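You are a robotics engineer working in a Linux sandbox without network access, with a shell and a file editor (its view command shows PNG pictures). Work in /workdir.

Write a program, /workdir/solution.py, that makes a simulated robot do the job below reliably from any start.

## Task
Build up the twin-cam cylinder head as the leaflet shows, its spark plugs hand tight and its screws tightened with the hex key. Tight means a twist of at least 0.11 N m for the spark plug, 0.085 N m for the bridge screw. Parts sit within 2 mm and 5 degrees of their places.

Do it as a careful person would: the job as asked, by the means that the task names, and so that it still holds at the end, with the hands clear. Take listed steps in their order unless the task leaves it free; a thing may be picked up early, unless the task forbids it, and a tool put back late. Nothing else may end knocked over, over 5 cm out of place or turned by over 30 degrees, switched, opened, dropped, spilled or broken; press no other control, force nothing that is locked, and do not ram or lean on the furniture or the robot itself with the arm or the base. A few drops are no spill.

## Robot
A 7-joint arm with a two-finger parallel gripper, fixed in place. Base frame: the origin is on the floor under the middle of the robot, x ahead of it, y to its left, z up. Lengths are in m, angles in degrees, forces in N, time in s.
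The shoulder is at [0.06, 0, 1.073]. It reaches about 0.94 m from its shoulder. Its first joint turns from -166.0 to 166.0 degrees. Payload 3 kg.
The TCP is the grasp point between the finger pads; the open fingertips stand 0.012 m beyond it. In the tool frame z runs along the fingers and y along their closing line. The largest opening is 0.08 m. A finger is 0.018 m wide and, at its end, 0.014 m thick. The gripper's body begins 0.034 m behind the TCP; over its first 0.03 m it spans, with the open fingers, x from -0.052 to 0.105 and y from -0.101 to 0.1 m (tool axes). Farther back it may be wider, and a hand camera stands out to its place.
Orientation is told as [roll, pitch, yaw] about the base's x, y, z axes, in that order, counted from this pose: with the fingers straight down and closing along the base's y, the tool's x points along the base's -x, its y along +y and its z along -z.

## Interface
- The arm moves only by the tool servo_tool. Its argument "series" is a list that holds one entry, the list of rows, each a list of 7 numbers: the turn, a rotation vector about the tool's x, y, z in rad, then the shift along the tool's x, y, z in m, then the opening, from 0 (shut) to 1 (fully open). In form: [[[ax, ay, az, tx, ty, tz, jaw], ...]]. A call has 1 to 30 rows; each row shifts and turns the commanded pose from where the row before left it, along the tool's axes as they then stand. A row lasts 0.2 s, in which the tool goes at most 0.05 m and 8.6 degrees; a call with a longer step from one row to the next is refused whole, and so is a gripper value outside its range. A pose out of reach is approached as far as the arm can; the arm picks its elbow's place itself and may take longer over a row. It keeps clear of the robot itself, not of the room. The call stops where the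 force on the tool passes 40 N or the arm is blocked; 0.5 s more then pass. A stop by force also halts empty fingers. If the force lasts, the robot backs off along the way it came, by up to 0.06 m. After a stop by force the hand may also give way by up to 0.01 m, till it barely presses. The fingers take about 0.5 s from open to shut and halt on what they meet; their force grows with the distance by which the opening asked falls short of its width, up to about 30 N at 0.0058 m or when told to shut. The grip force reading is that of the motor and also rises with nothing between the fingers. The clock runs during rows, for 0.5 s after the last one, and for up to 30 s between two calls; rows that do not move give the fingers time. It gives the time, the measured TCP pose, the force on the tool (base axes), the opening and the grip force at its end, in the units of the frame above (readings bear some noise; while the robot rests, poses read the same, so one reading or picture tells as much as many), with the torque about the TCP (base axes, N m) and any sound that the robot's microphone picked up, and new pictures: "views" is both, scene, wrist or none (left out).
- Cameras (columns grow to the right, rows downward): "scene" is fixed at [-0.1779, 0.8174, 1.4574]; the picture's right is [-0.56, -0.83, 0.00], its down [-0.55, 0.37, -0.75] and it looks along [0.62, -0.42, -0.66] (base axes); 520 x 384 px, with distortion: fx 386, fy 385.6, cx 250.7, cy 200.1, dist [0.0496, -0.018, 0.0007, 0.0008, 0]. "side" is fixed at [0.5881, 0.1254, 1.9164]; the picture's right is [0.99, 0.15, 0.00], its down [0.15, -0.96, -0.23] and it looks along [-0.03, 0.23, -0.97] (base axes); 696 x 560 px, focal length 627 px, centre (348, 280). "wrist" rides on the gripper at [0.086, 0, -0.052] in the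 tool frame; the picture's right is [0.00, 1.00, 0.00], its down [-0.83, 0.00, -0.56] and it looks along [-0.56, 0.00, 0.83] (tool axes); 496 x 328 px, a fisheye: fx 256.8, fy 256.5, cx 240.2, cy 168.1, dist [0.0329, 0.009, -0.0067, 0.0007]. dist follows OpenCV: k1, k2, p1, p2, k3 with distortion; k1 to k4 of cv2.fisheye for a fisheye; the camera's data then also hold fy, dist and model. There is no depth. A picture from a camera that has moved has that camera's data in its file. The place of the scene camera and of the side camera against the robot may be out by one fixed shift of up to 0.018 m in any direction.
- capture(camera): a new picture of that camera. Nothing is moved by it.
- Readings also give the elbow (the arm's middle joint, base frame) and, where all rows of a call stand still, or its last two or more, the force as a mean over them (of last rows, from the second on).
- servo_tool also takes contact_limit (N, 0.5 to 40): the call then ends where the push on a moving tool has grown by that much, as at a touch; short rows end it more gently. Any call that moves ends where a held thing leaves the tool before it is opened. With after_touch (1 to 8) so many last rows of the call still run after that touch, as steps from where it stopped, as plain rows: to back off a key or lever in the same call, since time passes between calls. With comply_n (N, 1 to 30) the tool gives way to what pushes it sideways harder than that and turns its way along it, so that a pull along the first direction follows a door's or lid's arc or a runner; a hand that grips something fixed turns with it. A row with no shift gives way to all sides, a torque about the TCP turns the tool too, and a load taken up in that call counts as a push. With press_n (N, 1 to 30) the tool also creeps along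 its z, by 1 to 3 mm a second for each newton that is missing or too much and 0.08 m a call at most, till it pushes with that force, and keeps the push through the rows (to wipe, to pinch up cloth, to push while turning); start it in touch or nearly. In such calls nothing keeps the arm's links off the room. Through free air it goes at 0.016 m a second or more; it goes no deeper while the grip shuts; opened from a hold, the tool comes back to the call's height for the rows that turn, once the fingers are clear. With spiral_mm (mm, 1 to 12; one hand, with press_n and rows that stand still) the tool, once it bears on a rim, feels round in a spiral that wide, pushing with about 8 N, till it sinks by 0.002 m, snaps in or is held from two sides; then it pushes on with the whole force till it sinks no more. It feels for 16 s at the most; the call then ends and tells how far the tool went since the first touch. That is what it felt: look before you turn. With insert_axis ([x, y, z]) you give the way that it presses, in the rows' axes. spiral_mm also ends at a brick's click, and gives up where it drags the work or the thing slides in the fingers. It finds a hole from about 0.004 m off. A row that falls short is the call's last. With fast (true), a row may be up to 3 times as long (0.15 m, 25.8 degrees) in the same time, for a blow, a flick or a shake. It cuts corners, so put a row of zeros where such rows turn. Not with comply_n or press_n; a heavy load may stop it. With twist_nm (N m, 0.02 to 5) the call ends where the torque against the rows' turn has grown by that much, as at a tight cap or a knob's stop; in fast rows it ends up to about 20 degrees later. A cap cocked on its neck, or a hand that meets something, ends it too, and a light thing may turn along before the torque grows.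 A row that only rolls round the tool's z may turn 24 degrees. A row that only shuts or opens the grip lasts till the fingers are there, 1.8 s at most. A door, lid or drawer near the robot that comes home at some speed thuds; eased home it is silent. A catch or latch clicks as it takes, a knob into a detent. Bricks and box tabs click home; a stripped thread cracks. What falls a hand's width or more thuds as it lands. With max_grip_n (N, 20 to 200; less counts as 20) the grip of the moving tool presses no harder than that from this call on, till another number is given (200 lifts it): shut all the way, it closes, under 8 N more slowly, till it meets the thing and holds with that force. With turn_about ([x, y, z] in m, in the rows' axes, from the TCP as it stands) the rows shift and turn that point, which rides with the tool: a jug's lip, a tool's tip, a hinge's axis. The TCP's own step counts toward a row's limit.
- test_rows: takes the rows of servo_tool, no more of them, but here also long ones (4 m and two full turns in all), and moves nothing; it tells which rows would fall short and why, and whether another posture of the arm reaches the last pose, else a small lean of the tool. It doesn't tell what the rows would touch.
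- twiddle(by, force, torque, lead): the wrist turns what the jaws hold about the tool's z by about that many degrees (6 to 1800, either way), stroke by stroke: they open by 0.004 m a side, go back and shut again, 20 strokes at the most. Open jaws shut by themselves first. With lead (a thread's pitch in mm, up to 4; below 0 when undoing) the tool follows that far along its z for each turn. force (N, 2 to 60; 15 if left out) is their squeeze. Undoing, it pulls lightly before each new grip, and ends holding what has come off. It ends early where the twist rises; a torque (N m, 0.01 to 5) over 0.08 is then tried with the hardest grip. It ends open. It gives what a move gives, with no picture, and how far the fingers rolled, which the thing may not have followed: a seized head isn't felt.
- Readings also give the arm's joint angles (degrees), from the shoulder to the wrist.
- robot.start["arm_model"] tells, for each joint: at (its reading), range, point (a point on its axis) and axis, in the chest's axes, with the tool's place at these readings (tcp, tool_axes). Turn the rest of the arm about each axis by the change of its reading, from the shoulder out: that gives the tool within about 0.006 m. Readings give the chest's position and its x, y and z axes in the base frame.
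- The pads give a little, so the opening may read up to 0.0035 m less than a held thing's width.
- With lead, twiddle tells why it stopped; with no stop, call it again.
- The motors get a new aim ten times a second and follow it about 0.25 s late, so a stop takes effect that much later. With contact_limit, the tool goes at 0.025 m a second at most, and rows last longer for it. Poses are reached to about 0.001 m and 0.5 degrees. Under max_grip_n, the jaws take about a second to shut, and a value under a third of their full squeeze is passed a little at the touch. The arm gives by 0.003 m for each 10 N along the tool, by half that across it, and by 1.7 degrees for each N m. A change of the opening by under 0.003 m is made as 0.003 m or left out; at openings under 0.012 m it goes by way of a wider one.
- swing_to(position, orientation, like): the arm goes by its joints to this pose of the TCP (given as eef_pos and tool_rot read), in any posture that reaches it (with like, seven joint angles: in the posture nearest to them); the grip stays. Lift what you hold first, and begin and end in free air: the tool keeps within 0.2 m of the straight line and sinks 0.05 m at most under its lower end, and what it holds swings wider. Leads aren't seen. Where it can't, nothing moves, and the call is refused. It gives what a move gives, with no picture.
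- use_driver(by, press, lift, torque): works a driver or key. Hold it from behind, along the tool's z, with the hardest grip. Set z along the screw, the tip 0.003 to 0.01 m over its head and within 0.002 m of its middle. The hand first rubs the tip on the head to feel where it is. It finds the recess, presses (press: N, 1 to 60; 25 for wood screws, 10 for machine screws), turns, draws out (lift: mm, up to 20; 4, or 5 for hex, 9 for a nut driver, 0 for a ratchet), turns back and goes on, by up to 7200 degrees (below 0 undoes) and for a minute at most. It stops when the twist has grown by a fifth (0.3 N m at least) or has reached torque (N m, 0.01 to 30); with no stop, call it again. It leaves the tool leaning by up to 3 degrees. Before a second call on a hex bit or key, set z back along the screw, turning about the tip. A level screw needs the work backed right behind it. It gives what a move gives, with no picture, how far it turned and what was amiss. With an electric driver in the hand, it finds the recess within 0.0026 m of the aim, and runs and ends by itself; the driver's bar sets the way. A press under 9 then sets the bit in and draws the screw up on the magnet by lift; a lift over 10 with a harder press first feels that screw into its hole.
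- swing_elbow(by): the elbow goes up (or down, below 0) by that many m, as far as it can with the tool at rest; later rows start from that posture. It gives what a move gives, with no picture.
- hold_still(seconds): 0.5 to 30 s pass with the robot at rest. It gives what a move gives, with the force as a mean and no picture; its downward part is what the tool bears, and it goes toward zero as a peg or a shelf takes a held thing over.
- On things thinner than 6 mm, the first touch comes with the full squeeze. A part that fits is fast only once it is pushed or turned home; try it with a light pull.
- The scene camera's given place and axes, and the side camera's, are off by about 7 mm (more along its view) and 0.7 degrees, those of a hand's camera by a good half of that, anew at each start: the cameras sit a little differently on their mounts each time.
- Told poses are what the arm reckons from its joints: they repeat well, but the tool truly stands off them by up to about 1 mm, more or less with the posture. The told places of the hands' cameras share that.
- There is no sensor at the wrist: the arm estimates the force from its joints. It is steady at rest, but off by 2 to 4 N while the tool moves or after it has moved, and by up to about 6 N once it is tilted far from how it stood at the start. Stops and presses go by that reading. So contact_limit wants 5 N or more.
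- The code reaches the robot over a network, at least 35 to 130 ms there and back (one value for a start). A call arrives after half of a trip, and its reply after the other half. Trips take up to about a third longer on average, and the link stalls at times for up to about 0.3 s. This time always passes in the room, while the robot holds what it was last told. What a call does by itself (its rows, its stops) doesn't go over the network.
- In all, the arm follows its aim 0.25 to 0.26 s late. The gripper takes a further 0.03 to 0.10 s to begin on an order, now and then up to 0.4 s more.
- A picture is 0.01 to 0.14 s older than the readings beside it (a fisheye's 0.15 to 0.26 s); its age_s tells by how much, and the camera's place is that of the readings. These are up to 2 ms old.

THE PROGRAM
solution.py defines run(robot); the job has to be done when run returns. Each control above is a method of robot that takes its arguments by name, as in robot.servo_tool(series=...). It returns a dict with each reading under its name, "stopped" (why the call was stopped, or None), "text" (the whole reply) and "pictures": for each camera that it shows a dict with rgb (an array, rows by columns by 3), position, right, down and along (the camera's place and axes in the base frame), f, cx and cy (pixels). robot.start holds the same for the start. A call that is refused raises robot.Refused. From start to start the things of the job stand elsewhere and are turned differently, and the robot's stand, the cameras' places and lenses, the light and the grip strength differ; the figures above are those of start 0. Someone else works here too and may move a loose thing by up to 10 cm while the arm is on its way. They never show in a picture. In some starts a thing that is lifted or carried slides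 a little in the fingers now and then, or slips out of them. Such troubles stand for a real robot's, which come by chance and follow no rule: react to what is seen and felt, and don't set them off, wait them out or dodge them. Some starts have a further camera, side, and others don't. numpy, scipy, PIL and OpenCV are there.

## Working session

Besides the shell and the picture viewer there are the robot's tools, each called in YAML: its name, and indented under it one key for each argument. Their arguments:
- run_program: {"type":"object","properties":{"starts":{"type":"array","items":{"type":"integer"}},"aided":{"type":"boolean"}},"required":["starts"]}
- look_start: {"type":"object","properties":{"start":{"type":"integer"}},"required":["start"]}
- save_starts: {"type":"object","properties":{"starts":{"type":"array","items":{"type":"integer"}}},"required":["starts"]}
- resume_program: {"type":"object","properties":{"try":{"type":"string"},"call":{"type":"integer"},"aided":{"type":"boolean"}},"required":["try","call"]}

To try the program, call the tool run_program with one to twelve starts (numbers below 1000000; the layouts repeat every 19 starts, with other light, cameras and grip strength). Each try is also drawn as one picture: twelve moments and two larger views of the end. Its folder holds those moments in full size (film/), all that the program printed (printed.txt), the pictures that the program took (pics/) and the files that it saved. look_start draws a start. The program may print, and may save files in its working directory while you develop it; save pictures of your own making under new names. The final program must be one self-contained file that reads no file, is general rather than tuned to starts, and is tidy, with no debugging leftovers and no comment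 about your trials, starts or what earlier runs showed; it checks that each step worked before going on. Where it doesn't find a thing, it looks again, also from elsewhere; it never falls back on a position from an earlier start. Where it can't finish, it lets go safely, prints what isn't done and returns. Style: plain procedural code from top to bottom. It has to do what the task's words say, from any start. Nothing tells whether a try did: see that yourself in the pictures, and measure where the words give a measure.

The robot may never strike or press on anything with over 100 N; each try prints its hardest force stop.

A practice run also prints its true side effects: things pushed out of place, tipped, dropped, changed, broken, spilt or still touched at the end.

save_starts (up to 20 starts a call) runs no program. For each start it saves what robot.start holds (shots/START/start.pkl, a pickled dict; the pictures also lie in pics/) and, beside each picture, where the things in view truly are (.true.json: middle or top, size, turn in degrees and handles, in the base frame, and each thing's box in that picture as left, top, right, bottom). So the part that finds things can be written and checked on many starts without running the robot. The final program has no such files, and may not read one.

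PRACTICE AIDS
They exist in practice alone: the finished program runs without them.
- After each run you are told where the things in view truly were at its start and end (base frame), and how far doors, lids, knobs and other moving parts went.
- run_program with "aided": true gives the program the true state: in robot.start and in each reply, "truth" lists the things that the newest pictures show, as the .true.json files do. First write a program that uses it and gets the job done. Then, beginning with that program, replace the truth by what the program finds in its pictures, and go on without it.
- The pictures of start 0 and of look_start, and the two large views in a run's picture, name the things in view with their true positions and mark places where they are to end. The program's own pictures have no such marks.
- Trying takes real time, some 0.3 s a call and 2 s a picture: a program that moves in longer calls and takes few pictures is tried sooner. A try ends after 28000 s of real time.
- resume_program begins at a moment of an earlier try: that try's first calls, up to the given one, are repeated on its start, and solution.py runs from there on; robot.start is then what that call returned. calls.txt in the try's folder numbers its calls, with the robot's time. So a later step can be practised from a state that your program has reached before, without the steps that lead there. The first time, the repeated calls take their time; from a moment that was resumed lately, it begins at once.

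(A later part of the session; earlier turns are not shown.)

View /tmp/a.png

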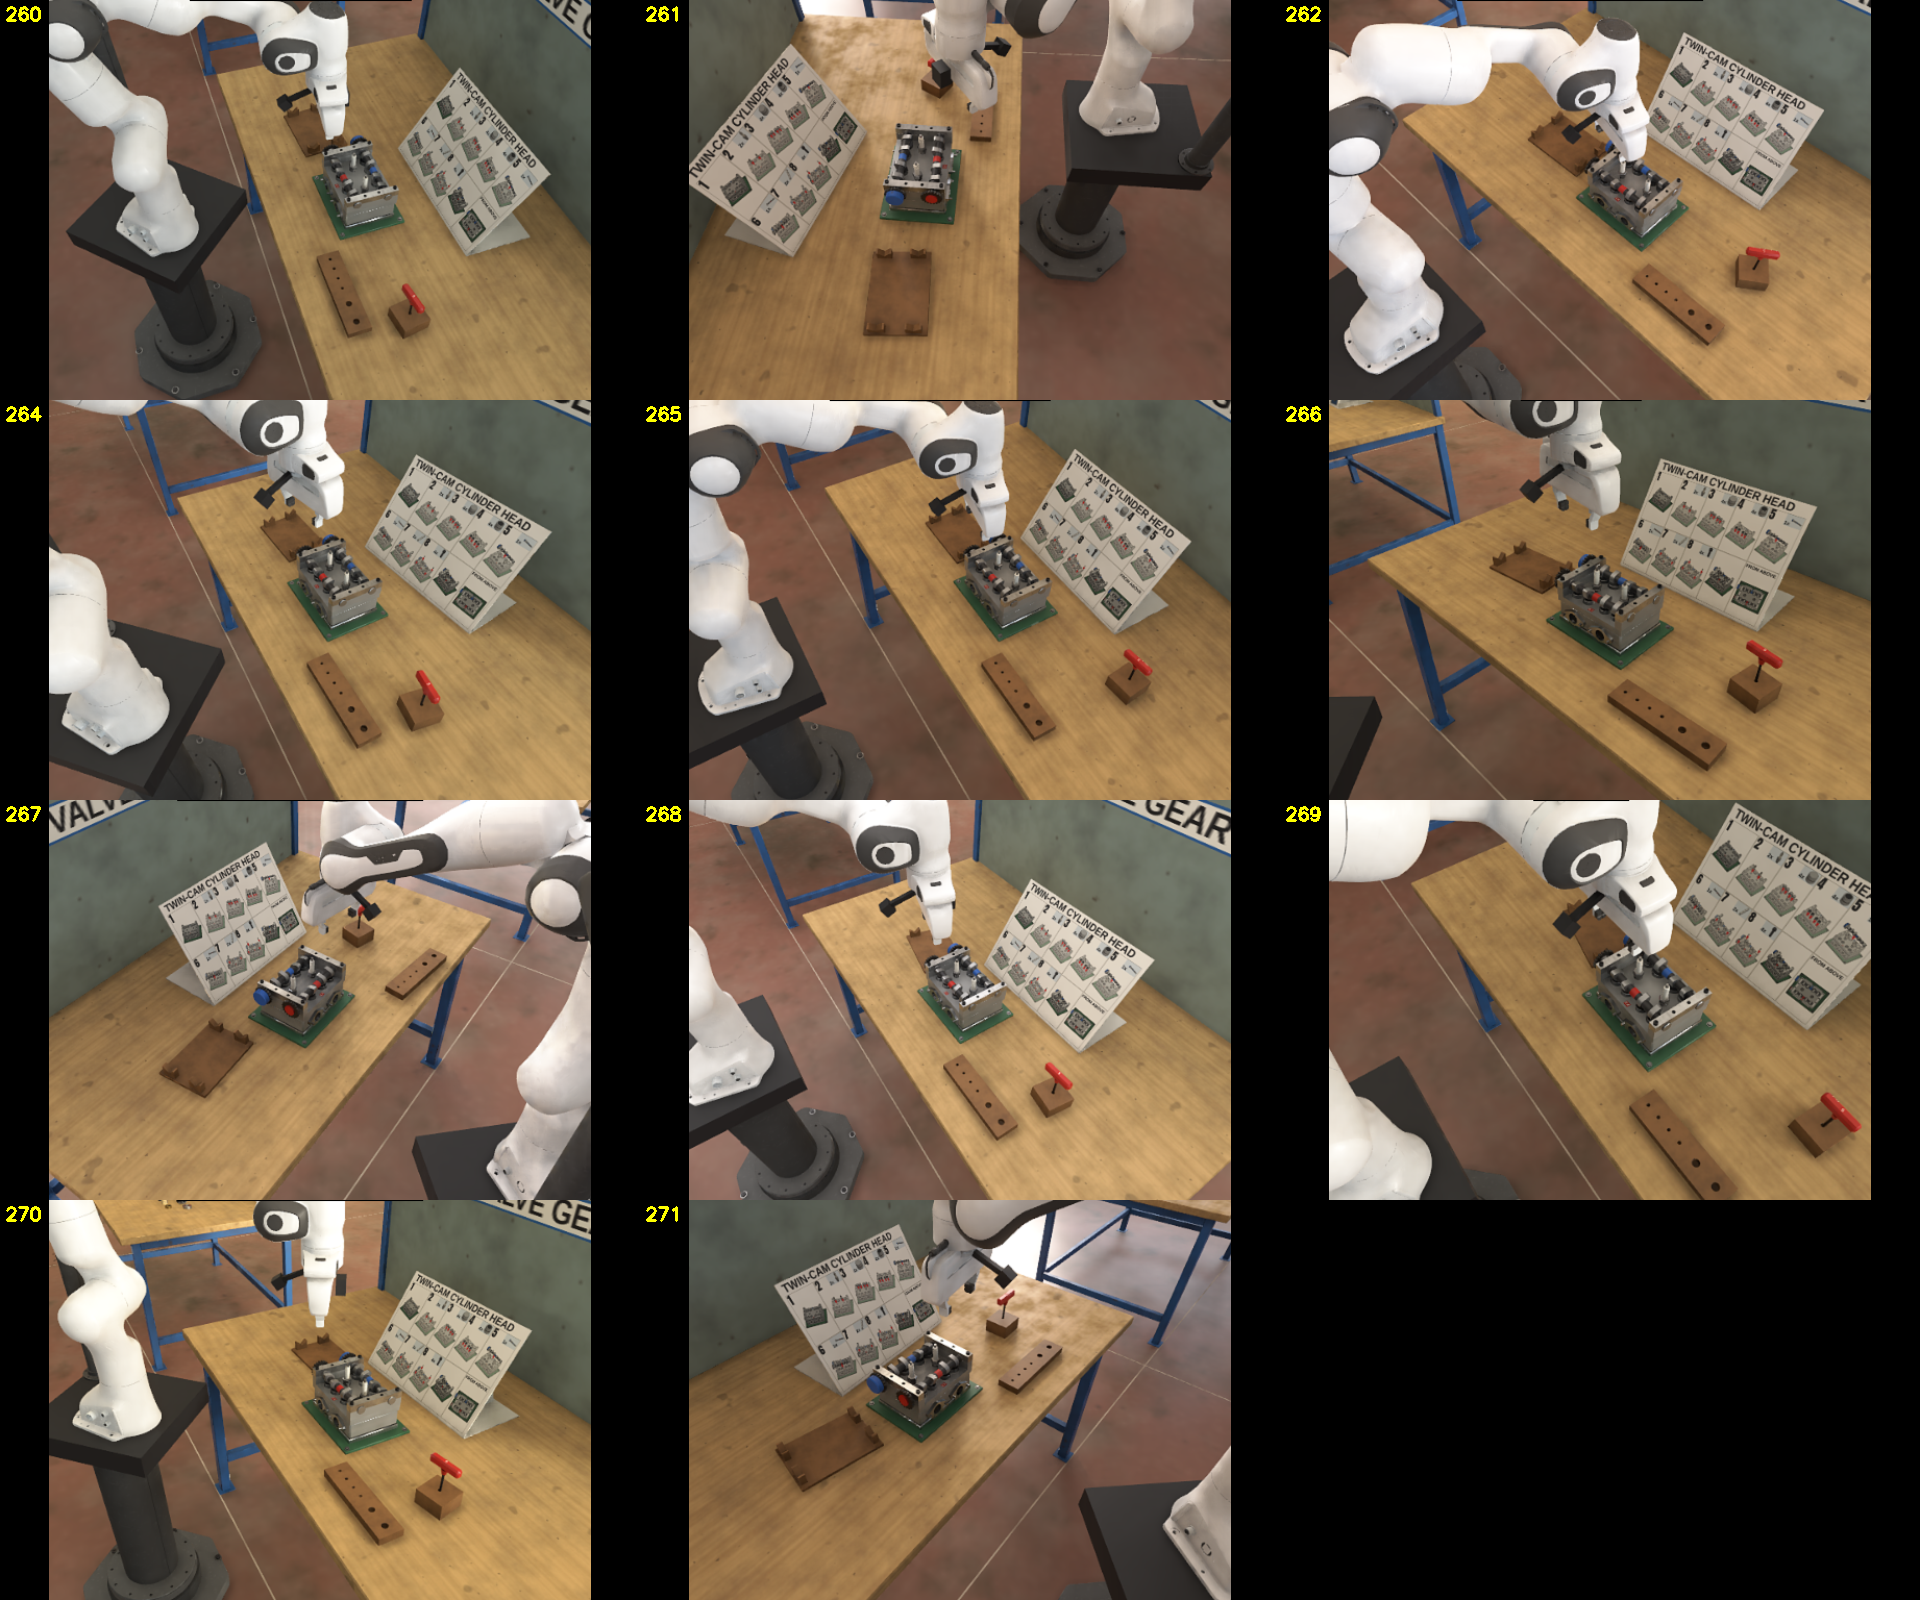

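View /tmp/b.png

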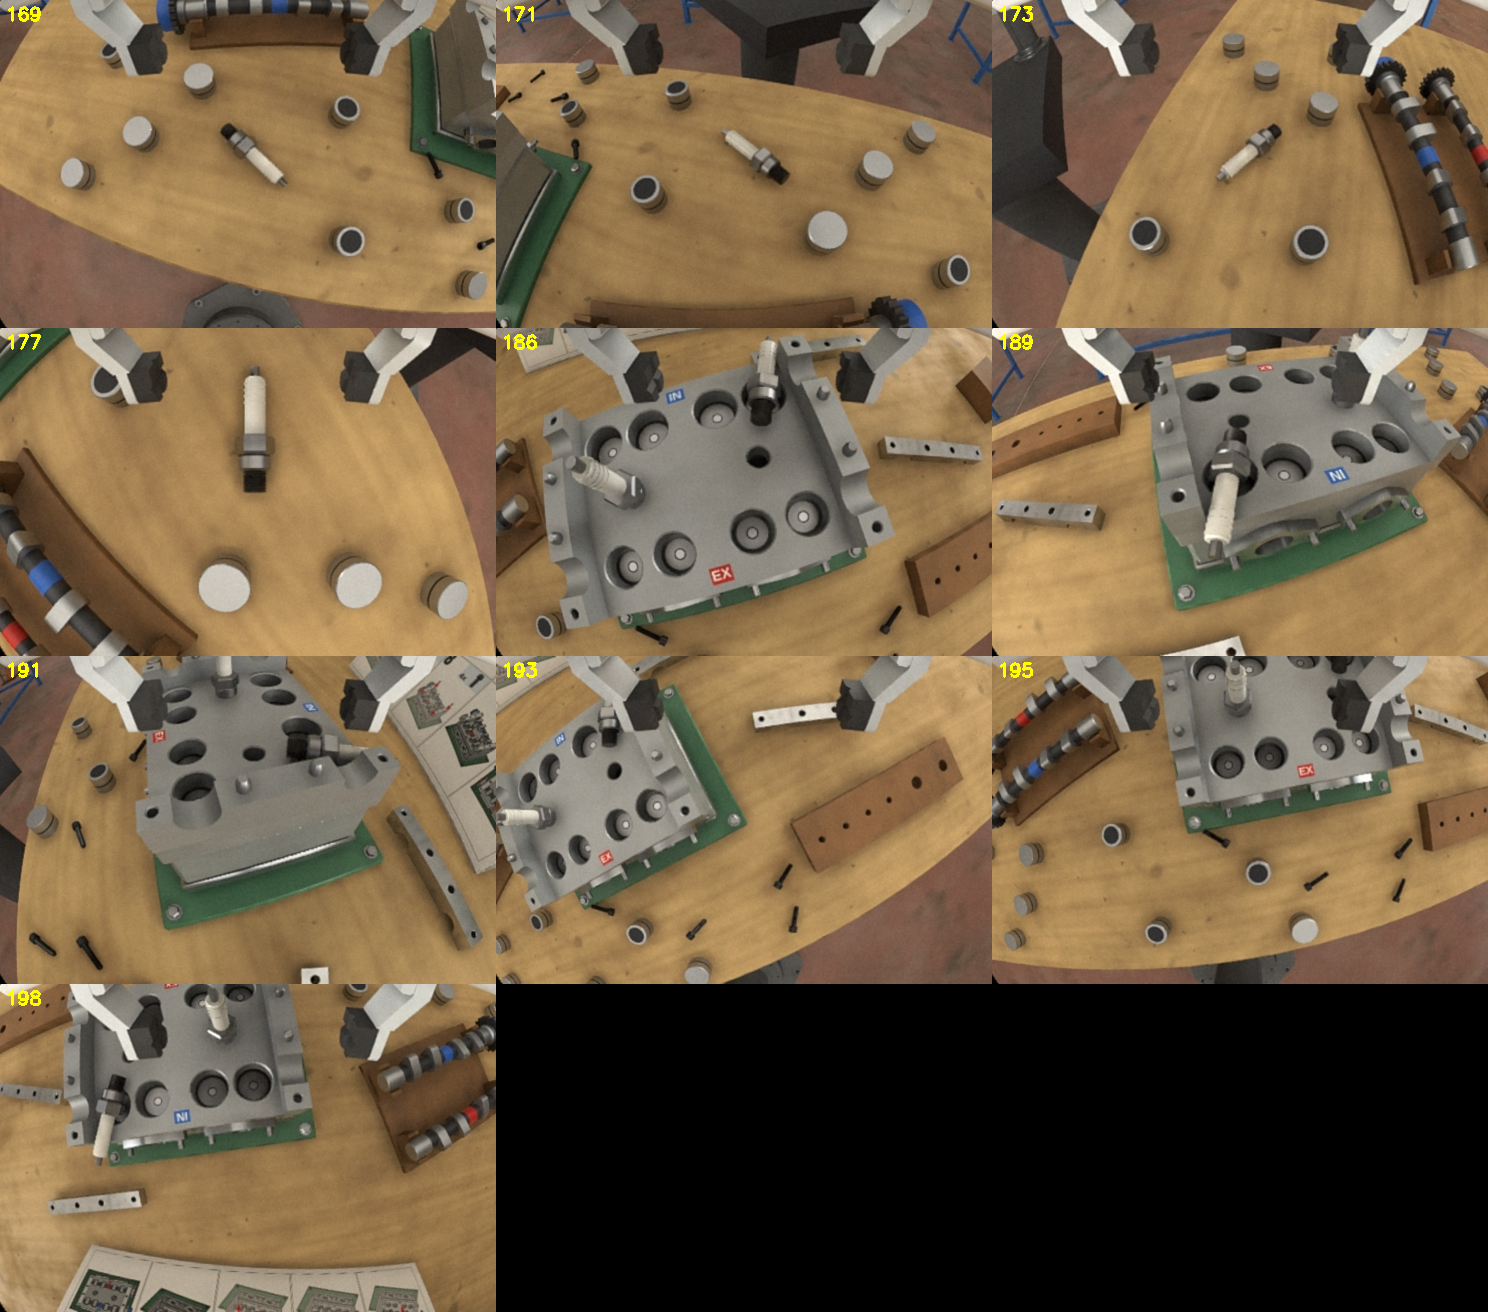

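```bash
cd /workdir; cat src/30_edges.py src/35_shapes.py
```

```text
# ---------------------------------------------------------------- fitting outlines to pictures
# A mark is a row of nine numbers: a point of an outline, the outline's direction there, and the
# change of colour that is to be expected from its left side to its right side.

LIGHTER = np.full(3, 3 ** -0.5)
WARMER = unit([1, 0.2, -1.2])


def line_marks(a, b, change, n):
    a, b = np.array(a, float), np.array(b, float)
    points = a + ((np.arange(n) + 0.5) / n)[:, None] * (b - a)
    return np.hstack([points, np.tile(unit(b - a), (n, 1)), np.tile(change, (n, 1))])


def ring_marks(centre, r, change, n):
    """Marks round a level circle; the change is from inside to outside."""
    a = np.linspace(0, 2 * np.pi, n, endpoint=False)
    out = np.stack([np.cos(a), np.sin(a), 0 * a], 1)
    return np.hstack([centre + r * out, np.cross(Z, out), np.tile(change, (n, 1))])


def rectangle_marks(centre, half_x, half_y, change, step):
    """Marks round a level rectangle; the change is from inside to outside."""
    corners = centre + np.array([[-1, -1, 0], [1, -1, 0], [1, 1, 0], [-1, 1, 0]]) * [half_x, half_y, 0]
    return np.vstack([line_marks(a, b, change, max(3, int(np.linalg.norm(b - a) / step)))
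                      for a, b in zip(corners, np.roll(corners, -1, 0))])


def find_edges(cam, marks, pose, reach):
    """Look across each mark for its edge. Gives the pixels, their normals, which marks show, and which were found."""
    at = project(cam, apply(pose, marks[:, :3]))
    along = unit(project(cam, apply(pose, marks[:, :3] + 1e-4 * marks[:, 3:6])) - at)
    across = np.stack([-along[:, 1], along[:, 0]], 1)
    steps = np.arange(-reach - 2, reach + 2.01, 0.25)
    profile = sample(cam['rgb'], at[:, None] + steps[None, :, None] * across[:, None])
    slope = 4 * gaussian_filter1d((profile * marks[:, None, 6:]).sum(2), 2.5, axis=1, order=1)[:, 7:-7]
    steps, every = steps[7:-7], np.arange(len(at))
    peaks = (slope[:, 1:-1] >= slope[:, :-2]) & (slope[:, 1:-1] >= slope[:, 2:])
    best = (slope[:, 1:-1] * peaks * np.exp(-0.5 * (steps[1:-1] / reach) ** 2)).argmax(1) + 1
    before, top, after = slope[every, best - 1], slope[every, best], slope[every, best + 1]
    offset = steps[best] + 0.125 * np.clip((before - after) / np.minimum(before - 2 * top + after, -1e-6), -2, 2)
    shows = sample(cam['clear'], at[None])[0] > 0.99
    return at + offset[:, None] * across, across, shows, shows & peaks[every, best - 1] & (top > 4)


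def fit_pose(cams, outline, pose, slack, reaches=(6, 4, 2.5, 2), axes=None):
    """Move a pose so that the outline lies on edges in the pictures.

    outline(eye) gives the marks as seen from a point in the thing's own frame. slack tells how far the
    pose may be out: three shifts (m) and three turns (degrees) along the axes, about their origin.
    Gives the pose, and the share of the marks in view that lie on an edge.
    """
    axes = shift(pose[:3, 3]) if axes is None else axes
    scale = np.concatenate([slack[:3], np.radians(slack[3:])])
    local, x, share = inverse(axes) @ pose, np.zeros(6), 0.0
    for reach in reaches:
        seen, shown = [], 0
        for cam in cams:
            marks = outline(apply(inverse(pose), cam['pose'][:3, 3]))
            pixels, across, shows, found = find_edges(cam, marks, pose, reach)
            seen.append((cam, marks[found, :3], pixels[found], across[found]))
            shown += shows.sum()

        def misses(x):
            moved = axes @ nudge(x * scale) @ local
            return np.concatenate([((project(c, apply(moved, p)) - q) * n).sum(1) for c, p, q, n in seen])

        if len(misses(x)) < 8:
            return pose, 0.0
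        for _ in range(5):
            miss = misses(x)
            slope = np.stack([(misses(x + 1e-3 * e) - miss) / 1e-3 for e in np.eye(6)], 1)
            weighted = slope.T / (1 + (miss / (0.25 * reach)) ** 2)
            x = x - np.linalg.solve(weighted @ slope + np.eye(6), weighted @ miss + x)
        pose = axes @ nudge(x * scale) @ local
        share = (np.abs(misses(x)) < 0.9).sum() / max(shown, 1)
    return pose, share


def edge_strength(cam, marks, poses):
    """For each pose and mark, how plainly the picture shows that edge there, from 0 to 1."""
    at, ahead = (project(cam, points @ poses[:, :3, :3].transpose(0, 2, 1) + poses[:, None, :3, 3])
                 for points in (marks[:, :3], marks[:, :3] + 1e-4 * marks[:, 3:6]))
    across = 1.5 * unit(ahead - at)[..., ::-1] * [-1, 1]
    soft = cv2.GaussianBlur(cam['rgb'], (0, 0), 1)
    change = ((sample(soft, at + across) - sample(soft, at - across)) * marks[:, 6:]).sum(2)
    return np.clip(change / 35, 0, 1) * sample(cam['clear'], at)


def best_shift(cam, marks, pose, reach):
    """The shift in pixels that brings the marks onto the strongest edges."""
    at = project(cam, apply(pose, marks[:, :3]))
    along = unit(project(cam, apply(pose, marks[:, :3] + 1e-4 * marks[:, 3:6])) - at)
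    across = 2 * np.stack([-along[:, 1], along[:, 0]], 1)
    soft = cv2.GaussianBlur(cam['rgb'], (0, 0), 1.2)
    shifts = grid(reach, reach, 1)[..., :2].reshape(-1, 1, 2)
    change = ((sample(soft, at + across + shifts) - sample(soft, at - across + shifts)) * marks[:, 6:]).sum(2)
    return shifts[(np.clip(change, -50, 50) * sample(cam['clear'], at + shifts)).sum(1).argmax(), 0]


# ---------------------------------------------------------------- the shapes of things
# A shape is a list of convex solids, given in mm in the thing's own frame.

WOOD, BLACK, STEEL, WHITE, BLUE, RED, BROWN, GREEN, FLOOR, MIRROR, SHADE = range(11)
COLOURS = np.array([[62, 46, 25], [8, 8, 8], [45, 45, 45], [90, 88, 82], [12, 28, 62], [62, 12, 12],
                    [42, 26, 15], [12, 32, 16], [35, 25, 22], [30, 24, 15], [12, 8, 5]])


def solid(corners, colour):
    """A convex solid: its corners, its planes, and points along its edges with the two normals that meet there."""
    corners = np.array(corners, float) / 1000
    hull = ConvexHull(corners)
    edges = []
    for face, neighbours in enumerate(hull.neighbors):
        for k, other in enumerate(neighbours):
            first, second = hull.equations[[face, other], :3]
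            if other > face and first @ second < 0.9999:
                a, b = corners[np.delete(hull.simplices[face], k)]
                n = int(np.clip(np.linalg.norm(b - a) / 0.002, 1, 30))
                edges += [[*(a + (i + 0.5) / n * (b - a)), *unit(b - a), *first, *second] for i in range(n)]
    return dict(corners=corners, planes=np.unique(hull.equations.round(6), axis=0), edges=np.array(edges),
                colour=colour)


def box(low, high, colour):
    return solid([(x, y, z) for x in (low[0], high[0]) for y in (low[1], high[1]) for z in (low[2], high[2])], colour)


def circle(r, sides=20):
    a = np.linspace(0, 2 * np.pi, sides, endpoint=False)
    return r * np.stack([np.cos(a), np.sin(a)], 1)


def post(low, high, r, colour, at=(0, 0), top_r=None):
    """A cylinder or cone along z."""
    return solid([(*(p + at), z) for z, size in ((low, r), (high, top_r or r)) for p in circle(size)], colour)


def bar(low, high, section, colour):
    """A prism along x."""
    return solid([(x, *p) for x in (low, high) for p in section], colour)


def lobe(middle, toward):
    nose = 15 * np.array([np.sin(np.radians(toward)), np.cos(np.radians(toward))])
    return bar(middle - 6.2, middle + 6.2, [*circle(12), *(circle(5, 12) + nose)], STEEL)


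def camshaft(colour, hub, hub_r, timing):
    return ([bar(-78, -8.3, circle(8.8), BLACK), bar(-8.3, 8.3, circle(9), colour), bar(8.3, 78, circle(8.8), BLACK),
             bar(78, 99.3, circle(11), STEEL), bar(-101, -78, circle(11), STEEL), bar(-106.5, -100, circle(14), STEEL),
             bar(-112, -106.5, circle(25.5), BLACK), bar(-112 - hub, -112, circle(hub_r), colour)]
            + [lobe(x, timing * np.sign(x)) for x in (-59.5, -24.5, 24.5, 59.5)])


def tappet(r):
    return [post(0, 24, r, MIRROR), post(11, 13.3, r + 0.03, BLACK)]


def bridge():
    """A bar on three feet, with the half-round bearings between them."""
    feet = [[(-72, 0), (-54.3, 0), (-52, 7), (-72, 7)], [(-72, 7), (-52, 7), (-47, 11), (-72, 11)],
            [(-31.7, 0), (0, 0), (0, 7), (-34, 7)], [(-34, 7), (0, 7), (0, 11), (-39, 11)]]
    return ([box((-9, -72, 11), (9, 72, 18), MIRROR)]
            + [bar(-9, 9, np.array(foot) * [side, 1], MIRROR) for foot in feet for side in (-1, 1)]
            + [post(-0.1, 18.1, r, BLACK, (0, y)) for y, r in ((-64, 2.9), (-19, 3.5), (19, 3.5), (64, 2.9))])


def cylinder_head():
    """The casting on its green plate, with bolts, dowels, bearing walls, port flanges and studs."""
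    parts = [box((-121, -96, -82), (121, 96, -73), GREEN), box((-94, -67, -73), (94, 67, -16), STEEL),
             box((-97.5, -72, -16), (97.5, 72, 0), STEEL)]
    for a, b in product((-1, 1), (-1, 1)):
        parts += [post(-73, -66, 6.5, STEEL, (109 * a, 84 * b)), post(22, 31, 3.5, STEEL, (88 * a, 19 * b)),
                  box((79 * a, 0, 0), (97.5 * a, 72 * b, 22.5), STEEL),
                  box((8 * a, 66 * b, -59), (76 * a, 77 * b, -21), STEEL),
                  box((11 * a, 77 * b, -43), (17 * a, 88 * b, -37), STEEL),
                  box((67 * a, 77 * b, -43), (73 * a, 88 * b, -37), STEEL)]
    return parts


OCTAGON = np.array([(y * a, z * b) for y, z in ((8.2, 6), (4.6, 9.7)) for a in (-1, 1) for b in (-1, 1)])
SHAPES = {
    'plug': [post(0, 12.8, 6.6, BLACK), post(12.8, 21.7, 8.9, STEEL), post(21.7, 32.6, 10.3, STEEL),
             post(32.6, 67.7, 6, WHITE), post(67.7, 75.8, 2.5, STEEL)],
    'large tappet': tappet(15),
    'small tappet': tappet(13) + [post(23, 24.1, 9.75, BLACK)],
    'inlet cam': camshaft(BLUE, 14, 20, -44),
    'exhaust cam': camshaft(RED, 1.5, 15, 44),
    'bridge': bridge(),
    'screw': [post(0, 24.8, 2.75, BLACK), post(24.8, 30.6, 4.8, BLACK)],
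    'key': [solid([(x * a, *(p * size)) for x, size in ((33.2, 1), (36.7, 0.6))
                   for a in (-1, 1) for p in OCTAGON], RED),
            post(-24.5, -9, 4.5, RED, top_r=8), post(-102, -24.5, 2.6, BLACK), box((-5, -4, 9), (5, 4, 9.8), BLACK)],
    'stand': [box((-35, -35, 0), (35, 35, 40), BROWN)],
    'block': [box((-115, -30, 0), (115, 30, 20), BROWN)]
             + [post(19, 20.1, r, BLACK, (x, 0))
                for x, r in ((-95, 3.2), (-65, 3.2), (-35, 3.2), (-5, 3.2), (40, 7), (90, 7))],
    'rack': [box((-100, -70, 0), (100, 70, 8), BROWN)]
            + [bar(x - 6.5, x + 6.5, [(y, 0), (y, 20.5), (y + 15 * a, 35.5), (y + 18 * a, 34), (y + 18 * a, 0)], BROWN)
               for x in (-88, 88) for y in (-40, 40) for a in (-1, 1)],
    'leaflet': [bar(-210, 210, [(2, 0), (0, 3), (166, 249), (168, 246)], WHITE)],
    'head': cylinder_head(),
}
TIP = -0.102 * Z        # the key's tip, in its own frame


def corners_of(kind):
    return np.vstack([part['corners'] for part in SHAPES[kind]])


def size_of(kind):
    return np.ptp(corners_of(kind), axis=0).max()


def middle_of(kind, pose):
    return apply(pose, (corners_of(kind).min(0) + corners_of(kind).max(0)) / 2)


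def cast(shape, origins, ways, up=None):
    """For each ray, how far it goes till it meets the shape (infinity if it does not), and the colour there.

    Polished steel mirrors the bench, but not on faces that are turned up.
    """
    far = np.full(np.broadcast(origins, ways).shape[:-1], np.inf)
    colour = np.full(far.shape, WOOD)
    for part in shape:
        normals, offsets = part['planes'][:, :3], part['planes'][:, 3]
        facing = ways @ normals.T + 1e-12
        meets = -(origins @ normals.T + offsets) / facing
        entries = np.where(facing < 0, meets, -np.inf)
        entry = entries.max(-1)
        nearer = (entry < np.where(facing > 0, meets, np.inf).min(-1)) & (entry < far) & (entry > 0)
        far[nearer], colour[nearer] = entry[nearer], part['colour']
        if part['colour'] == MIRROR and up is not None:
            colour[nearer & ((normals @ up)[entries.argmax(-1)] > 0.13)] = STEEL
    return far, colour


def outline_of(shape, eye, up=Z, others=()):
    """Marks along the edges at which the colour changes, as seen from a point in the shape's frame.

    Others are further shapes, with their poses in that frame, which may hide it or stand behind it.
    """
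    edges = np.vstack([part['edges'] for part in shape])
    sight = edges[:, :3] - eye
    first, second = (edges[:, 6:9] * sight).sum(1), (edges[:, 9:] * sight).sum(1)
    sharp = (edges[:, 6:9] * edges[:, 9:]).sum(1) < 0.8
    keep = (first * second < 0) | (sharp & (first < 0))
    edges, sight = edges[keep], sight[keep]
    side = 0.0004 * unit(np.cross(sight, edges[:, 3:6]))
    ways = unit(np.stack([sight, sight - side, sight + side]))
    far, colour = cast(shape, eye, ways, up)
    own = np.isfinite(far[1:]).any(0)
    for other, pose in others:
        depth, tint = cast(other, apply(inverse(pose), eye), ways @ pose[:3, :3], up @ pose[:3, :3])
        far, colour = np.minimum(far, depth), np.where(depth < far, tint, colour)
    faint = (colour[1] == colour[2]) | np.isin(colour[1:], (WOOD, MIRROR)).all(0)
    keep = (far[0] > np.linalg.norm(sight, axis=1) - 0.0005) & own & ~faint
    return np.hstack([edges[:, :6], unit(COLOURS[colour[2]] - COLOURS[colour[1]])])[keep]


def surface_of(kind):
    return np.vstack([part['edges'][::2, :3] for part in SHAPES[kind]] + [corners_of(kind)])


def covered(cam, kind, pose, margin, colours=()):
    """Where a picture shows a thing, with a margin in pixels. Its parts in these colours are left out."""
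    cover = np.zeros(cam['rgb'].shape[:2], np.uint8)
    for part in SHAPES[kind]:
        points = apply(pose, np.vstack([part['corners'], part['edges'][:, :3]]))
        points = points[angle(points - cam['pose'][:3, 3], cam['pose'][:3, 2]) < 80]
        if len(points) and part['colour'] not in colours:
            cv2.fillConvexPoly(cover, cv2.convexHull(project(cam, points).round().astype(np.int32)), 1)
    return cv2.dilate(cover, np.ones((2 * margin + 1,) * 2, np.uint8)) > 0


def outline_among(thing, pose):
    """The outline of a thing in a pose, among the things near it, as a function of the eye's place."""
    others = [(SHAPES[other['kind']], inverse(pose) @ other['pose']) for other in things
              if other is not thing and other is not arm['load'] and np.linalg.norm(other['pose'][:3, 3] - pose[:3, 3])
              < 0.08 + (size_of(other['kind']) + size_of(thing['kind'])) / 2]
    return lambda eye: outline_of(SHAPES[thing['kind']], eye, pose[2, :3], others)
```

```bash
cd /workdir; cat src/70_handle.py
```

```text
# ---------------------------------------------------------------- taking and putting

# Things that hold the key or a camshaft: where that then stands in their frames, and how deep it has gone in.
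HOSTS = {'stand': ([(0, 0, 0.112)], 0.030), 'block': ([(-0.095, 0, 0.111), (-0.035, 0, 0.111)], 0.011),
         'rack': ([(0, -0.04, 0.036), (0, 0.04, 0.036)], 0.011)}
EMPTY = 0.001       # fingers that shut further than this hold nothing


def hosts(kind):
    return of_kind('rack') if kind in CAMS else of_kind('block') + of_kind('stand') if kind == 'key' else []


def has_slipped():
    return arm['load'] is not None and arm['opening'] < max(arm['width'] - 0.003, EMPTY)


def check_grip():
    if has_slipped():
        raise Trouble('the %s has slipped out of the fingers' % arm['load']['kind'])


def way_out(tool, way=Z):
    """The way along which open fingers come and go; a rolled hand keeps square to their closing line."""
    roll = tool[2, 1]
    return way if abs(roll) < 0.08 else (Z - roll * tool[:3, 1]) / (1 - roll ** 2)


def stand_off(tools, way):
    """The poses from which open fingers come in along a way to these poses of the tool."""
    terrain, points = relief(0.004), np.vstack([fingers(0.08), PALM])
    lifts = np.full(len(tools), 0.045)
    for _ in range(20):
        poses = np.array([shift(lift * way_out(tool, way)) @ tool for lift, tool in zip(lifts, tools)])
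        lifts += 0.005 * (headroom(terrain, poses, points) < 0.008)
    return poses


def approach(thing, tool, opening, way=Z):
    """Look at a thing from above and bring the fingers down to it. Gives False if it is not just where it was."""
    kind, before, above = thing['kind'], thing['pose'], stand_off([tool], way)[0] @ inverse(tool)
    arm['aim'], way = tool, way_out(tool, way)
    travel(above @ tool)
    if not thing['fitted'] and refit([look()], thing, reaches=(10, 6, 4, 2)) < 0.45:
        arm['failed'].append(tool)
        thing['pose'] = before
        find_again(thing)
        return False
    off, askew = apart(before, thing['pose'])
    if off > 0.002 or askew > 4:
        return False
    tool = thing['pose'] @ inverse(before) @ tool
    make_room(tool)
    set_jaws(opening)
    move(shift(-0.006 * way) @ above @ tool)
    if lower(tool) > 0.003:
        arm['blocked'].append(tool)
        move(above @ tool, step=0.015)
        look_round(tool[:3, 3])
        raise Trouble('the fingers met something on the way to the %s' % kind)
    return True


def grasp(thing, number):
    """Shut the fingers on a thing. They centre it and set it square, but do not shift it along the pads."""
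    grip = GRIPS[thing['kind']][number]
    nominal = inverse(grip['pose'])
    seen = min(inverse(arm['pose']) @ likenesses(thing['kind'], thing['pose']),
               key=lambda pose: np.abs(pose - nominal).sum())
    error = seen @ grip['pose']
    set_jaws(0)
    if arm['opening'] < EMPTY or not (grip['use'] > FIT or abs(arm['opening'] + 0.0008 - grip['width']) < 0.002):
        set_jaws(grip['opening'])
        rise(0.04, way_out(arm['pose']))
        find_again(thing)
        raise Trouble('the fingers did not get hold of the %s' % thing['kind'])
    held = shift(error[0, 3], 0, error[2, 3]) @ turn(Y, np.degrees(error[0, 2])) @ nominal
    arm.update(load=thing, grip=grip, number=number, held=held, width=arm['opening'])


def seeming_shift(cam, points, a, b):
    """How far apart, in m across the line of sight, these points of a thing are in two poses."""
    sights = [apply(pose, points) - cam['pose'][:3, 3] for pose in (a, b)]
    return (np.radians(angle(*sights)) * np.linalg.norm(sights[0], axis=1)).mean()


def gauge(cam):
    """See how the load sits in the fingers, in which it may have slid or turned. Tells how far it has moved there."""
    cam, thing = mount_camera(dict(cam)), arm['load']
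    pose = cam['tool'] @ arm['held']
    outline = outline_among(thing, pose)
    marks = outline(apply(inverse(pose), cam['pose'][:3, 3]))
    slides = np.mgrid[-3:10.1:0.8, -9:9.1:1.5, -10:10.1:1].reshape(3, -1).T
    poses = np.array([shift(0, 0, -down / 1000) @ cam['tool'] @ shift(along / 1000, 0, 0) @ turn(Y, tilt) @ arm['held']
                      for down, along, tilt in slides])
    strength = edge_strength(cam, marks, poses)
    crosswise, far = abs(marks[:, 3:6] @ arm['held'][1, :3]) > 0.7, apply(arm['held'], marks[:, :3])[:, 2] > 0.06
    scores = sum(strength[:, group].mean(1) for group in (crosswise & far, crosswise & ~far, ~crosswise) if group.any())
    best = poses[np.argmax(scores / (scores.max() + 1e-6) - np.abs(slides) @ [0.006, 0.01, 0.008])]
    seen, share = fit_pose([cam], outline, best, (0.001, 0.0003, 0.001, 0.5, 1, 0.5), (4, 2.5, 2), cam['tool'])
    moved = seeming_shift(cam, corners_of(thing['kind']), pose, seen)
    if share > 0.4 and (moved > 0.003 or thing['kind'] == 'key'):
        arm['held'] = inverse(cam['tool']) @ seen
        return moved
    return 0.0


def gauge_key(tool):
    """See how the key sits in the fingers, near a pose of the tool, where the bare bench lies behind its tip."""
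    steps = sorted(grid(0.24, 0.24, 0.02).reshape(-1, 3), key=np.linalg.norm)
    poses = np.array([shift(step) @ tool for step in steps])
    tip, terrain = apply(arm['held'], TIP), relief(0.02)
    sight = tip - room['mount'][:3, 3]
    behind = tip + np.linspace(0, (room['bench'] - apply(tool, tip)[2]) / (tool[2, :3] @ sight), 30)[:, None] * sight
    good = (headroom(terrain, poses, behind) > -0.001) & (headroom(terrain, poses, hand_points()) > 0.005)
    good &= inward(poses[:, :3, 3] + tool[:3, :3] @ behind[-1]) > 0
    good[good] = solve_joints(poses[good])[1]
    travel(poses[good.argmax()])
    gauge(look())


def let_go():
    """Open the fingers a little, and draw them off."""
    thing = arm['load']
    thing['pose'] = upright(thing['kind'], arm['pose'] @ arm['held'])
    arm['load'] = None
    set_jaws(max(arm['grip']['opening'], arm['opening'] + 2 * PLAY))
    rise(0.04, way_out(arm['pose']))


def aimed(tool):
    """A tool pose that was planned for the grip as it should be, set right for the grip as it is."""
    return tool @ inverse(arm['grip']['pose']) @ inverse(arm['held'])


def set_down(tool):
    """Put the load down on the bench, and see how it has come to lie."""
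    thing, arm['aim'] = arm['load'], tool
    travel(shift(0, 0, 0.03) @ tool)
    make_room(tool)
    lower(shift(0, 0, 0.0005) @ tool)
    let_go()
    find_again(thing)


def feel_for_hole(goal, depth):
    """Try a screw's tip at one spot after another, till it goes in or gives way in the fingers."""
    axes, heights = turn(Z, heading(goal[:3, 2])), []
    for step in sorted(grid(2, 1, 1).reshape(-1, 3), key=lambda step: np.linalg.norm(step * [1, 1.1, 0])):
        aside = shift(apply(axes, step * [0.002, 0.0015, 0])) @ goal
        settle(shift(0, 0, depth + 0.006) @ aside)
        heights.append(lower(aside))
        if has_slipped() or heights[-1] < max(depth - 0.003, heights[0] - 0.0012):
            return


def insert(tool, depth, host=None):
    """Lower the load into a hole or a bearing, which guides it over a last stretch of this depth, and let go of it."""
    kind, arm['aim'] = arm['load']['kind'], tool
    hover = shift(0, 0, depth + (0.045 if kind in CAMS else 0.028))
    if kind == 'key':
        gauge_key(hover @ tool)
    travel(hover @ aimed(tool))
    cam = look()
    if host:
        before = host['pose']
        if shown([cam], host) < 0.55 or refit([cam], host) < 0.4:
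            host['pose'] = before
            if refit(pictures_of(middle_of(host['kind'], before), 0.22, 3), host) > 0.4:
                return insert(host['pose'] @ inverse(before) @ tool, depth)
            find_again(host)
            raise Trouble('the %s is not where it was' % host['kind'])
        tool = host['pose'] @ inverse(before) @ tool
    if kind in RODS + ('bridge',) and gauge(cam):
        raise Trouble('the %s has slid in the fingers' % kind)
    goal = aimed(tool)
    make_room(goal)
    if kind == 'screw':
        feel_for_hole(goal, depth)
    else:
        settle(shift(0, 0, depth + 0.006) @ goal)
        if lower(goal) > 0.002:
            push_down(10, **{} if kind in CAMS else dict(spiral_mm=4))
    check_grip()
    if arm['pose'][2, 3] > goal[2, 3] + depth - 0.003:
        rise(depth + 0.02)
        raise Trouble('the %s does not go into its place' % kind)
    let_go()


def stow(tool):
    """Put the key into its stand or the block, or a camshaft into the rack, whichever the tool's pose is meant for."""
    thing = arm['load']
    kind, place = thing['kind'], (tool @ inverse(arm['grip']['pose']))[:2, 3]
    host = min(hosts(kind), key=lambda host: np.linalg.norm(host['pose'][:2, 3] - place) / size_of(host['kind']))
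    insert(tool, HOSTS[host['kind']][1], host)
    if locate(pictures_of(middle_of(kind, thing['pose']), 0.22, 3), thing) < 0.45:
        find_again(thing)
        raise Trouble('the %s has not stayed in the %s' % (kind, host['kind']))


# ---------------------------------------------------------------- choosing grips and stopovers

SPOTS = grid(0.65, 0.35, 0.005) - DECK * Z      # places on the bench, in the head's frame


def inward(points):
    """How far points lie inside the part of the bench over which things were found spread."""
    spots = apply(inverse(room['head']), points)[..., :2]
    return np.minimum(spots - room['spread'].min(0), room['spread'].max(0) - spots).min(-1)


def gaps(thing, height):
    """For each spot, how far it is to any other thing that is higher than this."""
    level, to_map = relief(0, thing)
    cells = tuple((apply(to_map @ room['head'], SPOTS)[..., :2] * 1000).astype(int).transpose(2, 0, 1))
    return cv2.distanceTransform(np.uint8(level <= height), cv2.DIST_L2, 3)[cells] / 1000


def worth(thing):
    """How well each spot suits a thing that is to be taken from there: clear of others, and in easy reach."""
    places, half = apply(room['head'], SPOTS), size_of(thing['kind']) / 2
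    return (np.minimum(gaps(thing, 0.001) / (half + 0.05), 1) + np.minimum(gaps(thing, 0.06) / (half + 0.15), 1)
            + np.minimum(inward(places) / (half + 0.04), 1) - ((radius(places) - 0.6) / 0.3) ** 2)


def safe_rests(thing):
    """The ways in which a thing may be left on the bench. A camshaft would roll away."""
    kind, fallen = thing['kind'], thing['pose'][2, 2] < 0.9
    rests = STOCK[kind][1]
    if kind in CAMS or kind == 'key':
        return rests[1:] if kind == 'key' and fallen else []
    if kind == 'bridge' and fallen:
        return [*SIDES[:3], ON_END]
    return rests if kind in TAPPETS else rests[:1]


def stopovers(thing):
    """Poses in which a thing can be left on the way, to be taken anew."""
    kind, rests, poses = thing['kind'], safe_rests(thing), []
    if hosts(kind):
        turns = ([turn(Z, yaw) @ turn(X, roll) for yaw in (0, 180) for roll in range(0, 360, 18)] if kind in CAMS
                 else [turn(Z, yaw) for yaw in range(0, 180, 15)])
        held = np.array([host['pose'] @ shift(spot) @ way
                         for host in hosts(kind) for spot in HOSTS[host['kind']][0] for way in turns])
        poses += list(held[headroom(relief(0, thing), held, surface_of(kind)) > (-0.004 if kind in CAMS else -0.04)])
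    if rests:
        value, terrain, points = worth(thing), relief(0.012, thing), apply(rests[0], surface_of(kind)) * [1, 1, 0]
        for _ in range(2 if kind in TAPPETS else 4):
            spot = SPOTS[np.unravel_index(value.argmax(), value.shape)]
            value[np.linalg.norm(SPOTS - spot, axis=2) < 0.12] = -np.inf
            for yaw in range(0, 360, 90 if kind in TAPPETS else 30):
                place = room['head'] @ shift(spot) @ turn(Z, yaw)
                if inward(apply(place, points)).min() > 0 and headroom(terrain, place[None], points)[0] > -0.001:
                    poses += [place @ rest for rest in rests]
    return poses


def leanings(kind, pose):
    """Poses in which a thing may be let go of aslant, since it settles into this one by itself."""
    if kind in TAPPETS:
        return [shift(0, 0, 0.0047) @ pose @ shift(0.012 * Z) @ turn(Y, tilt) @ shift(-0.012 * Z) for tilt in (-22, 22)]
    return [shift(0, 0, 0.0025) @ pose @ turn(X, 30)] if kind == 'key' and pose[2, 2] < 0.5 else []


def by_stopovers(thing, to_go):
    """For each grip, the cost of reaching the goal by way of stopovers, and the tool's pose at the first of them."""
    kind, maps, tables = thing['kind'], surroundings(thing), []
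    for pose in stopovers(thing):
        costs, tools = grip_costs(kind, pose, (FIT, CARRY), maps)
        tables.append((costs, costs, tools))
        tables += [(costs + 4, *grip_costs(kind, aslant, (CARRY,), maps)) for aslant in leanings(kind, pose)]
    if not tables:
        raise Trouble('there is no room to put the %s down' % kind)
    takes, puts, tools = (np.array(part) for part in zip(*tables))
    onward = to_go
    for _ in range(8):
        total = puts + 5 + (takes + onward).min(1, keepdims=True)
        onward = np.minimum(to_go, total.min(0))
    return total.min(0), tools[total.argmin(0), np.arange(len(to_go))]


def stop_over(tool):
    kind = arm['load']['kind']
    if kind in CAMS or kind == 'key' and (tool @ inverse(arm['grip']['pose']))[2, 2] > 0.5:
        stow(tool)
    else:
        set_down(tool)


def put_aside(to_go=None):
    """Leave the load at a stopover, which suits what is to follow if that is known."""
    thing = arm['load']
    costs, tools = by_stopovers(thing, np.zeros(len(GRIPS[thing['kind']])) if to_go is None else to_go)
    if np.isinf(costs[arm['number']]):
        raise Trouble('there is no room to put the %s down' % thing['kind'])
    stop_over(tools[arm['number']])


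def outward(thing):
    """The slope on which the hand leans away from the nearest side of the head."""
    x, y, _ = apply(inverse(room['head']), middle_of(thing['kind'], thing['pose']))
    return (0.8 * np.sign(x), 0) if abs(x) - 0.02 > abs(y) else (0, 0.8 * np.sign(y))


def best_pick(candidates, to_go):
    """The cheapest way to take one of these things, given what each grip costs from there on."""
    best = dict(cost=np.inf)
    for aslant in (False, True):
        for thing in candidates:
            slope = outward(thing) if aslant else (0, 0)
            way, maps = room['head'][:3, :3] @ (*slope, 1), surroundings(thing, slope)
            costs, tools = grip_costs(thing['kind'], thing['pose'], (FIT, CARRY), maps, np.isfinite(to_go))
            some = np.flatnonzero(np.isfinite(costs))
            if aslant and len(some):
                costs[some[~solve_joints(stand_off(tools[some], way))[1]]] = np.inf
            n = np.argmin(costs + to_go)
            if costs[n] + to_go[n] < best['cost']:
                best = dict(cost=costs[n] + to_go[n], thing=thing, number=n, tool=tools[n], way=way)
        if np.isfinite(best['cost']):
            break
    return best


def pick_up(plan):
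    thing = plan['thing']
    if not approach(thing, plan['tool'], GRIPS[thing['kind']][plan['number']]['opening'], plan['way']):
        return False
    grasp(thing, plan['number'])
    rise(0.045 if thing['kind'] == 'key' else 0.025, plan['way'])
    check_grip()
    return True


def on_head(thing):
    x, y, z = apply(inverse(room['head']), middle_of(thing['kind'], thing['pose']))
    return abs(x) < 0.13 and abs(y) < 0.1 and z > -0.01


def fetch(kind, goal, uses=(FIT,), wanted=True):
    """Get a loose thing into a grip that suits a goal, with stopovers if need be. Gives the tool's pose there."""
    for _ in range(20):
        if arm['load'] and arm['load']['kind'] != kind:
            put_aside()
        strays = [thing for thing in loose(kind) if on_head(thing)][:1]
        to_go, ends = grip_costs(kind, goal, uses, surroundings(strays[0] if strays else None), wanted)
        if np.isinf(to_go.min()):
            raise Trouble('the hand does not get to the place of the %s' % kind)
        if arm['load']:
            if np.isfinite(to_go[arm['number']]):
                return ends[arm['number']]
            put_aside(to_go)
            continue
        candidates = strays or loose(kind)
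        plan = best_pick([thing for thing in candidates
                          if kind in CAMS or not strays and (kind not in RODS or lies_flat(thing))], to_go)
        if plan['cost'] >= to_go.min() + 7:
            via, stops = by_stopovers(candidates[0], to_go)
            detour = best_pick(candidates, via)
            if detour['cost'] < plan['cost']:
                if pick_up(detour):
                    stop_over(stops[detour['number']])
                continue
            if np.isinf(plan['cost']):
                dislodge(candidates, np.minimum(via, to_go) - to_go.min())
                continue
        if pick_up(plan):
            return ends[plan['number']]
    raise Trouble('no %s could be taken' % kind)
```

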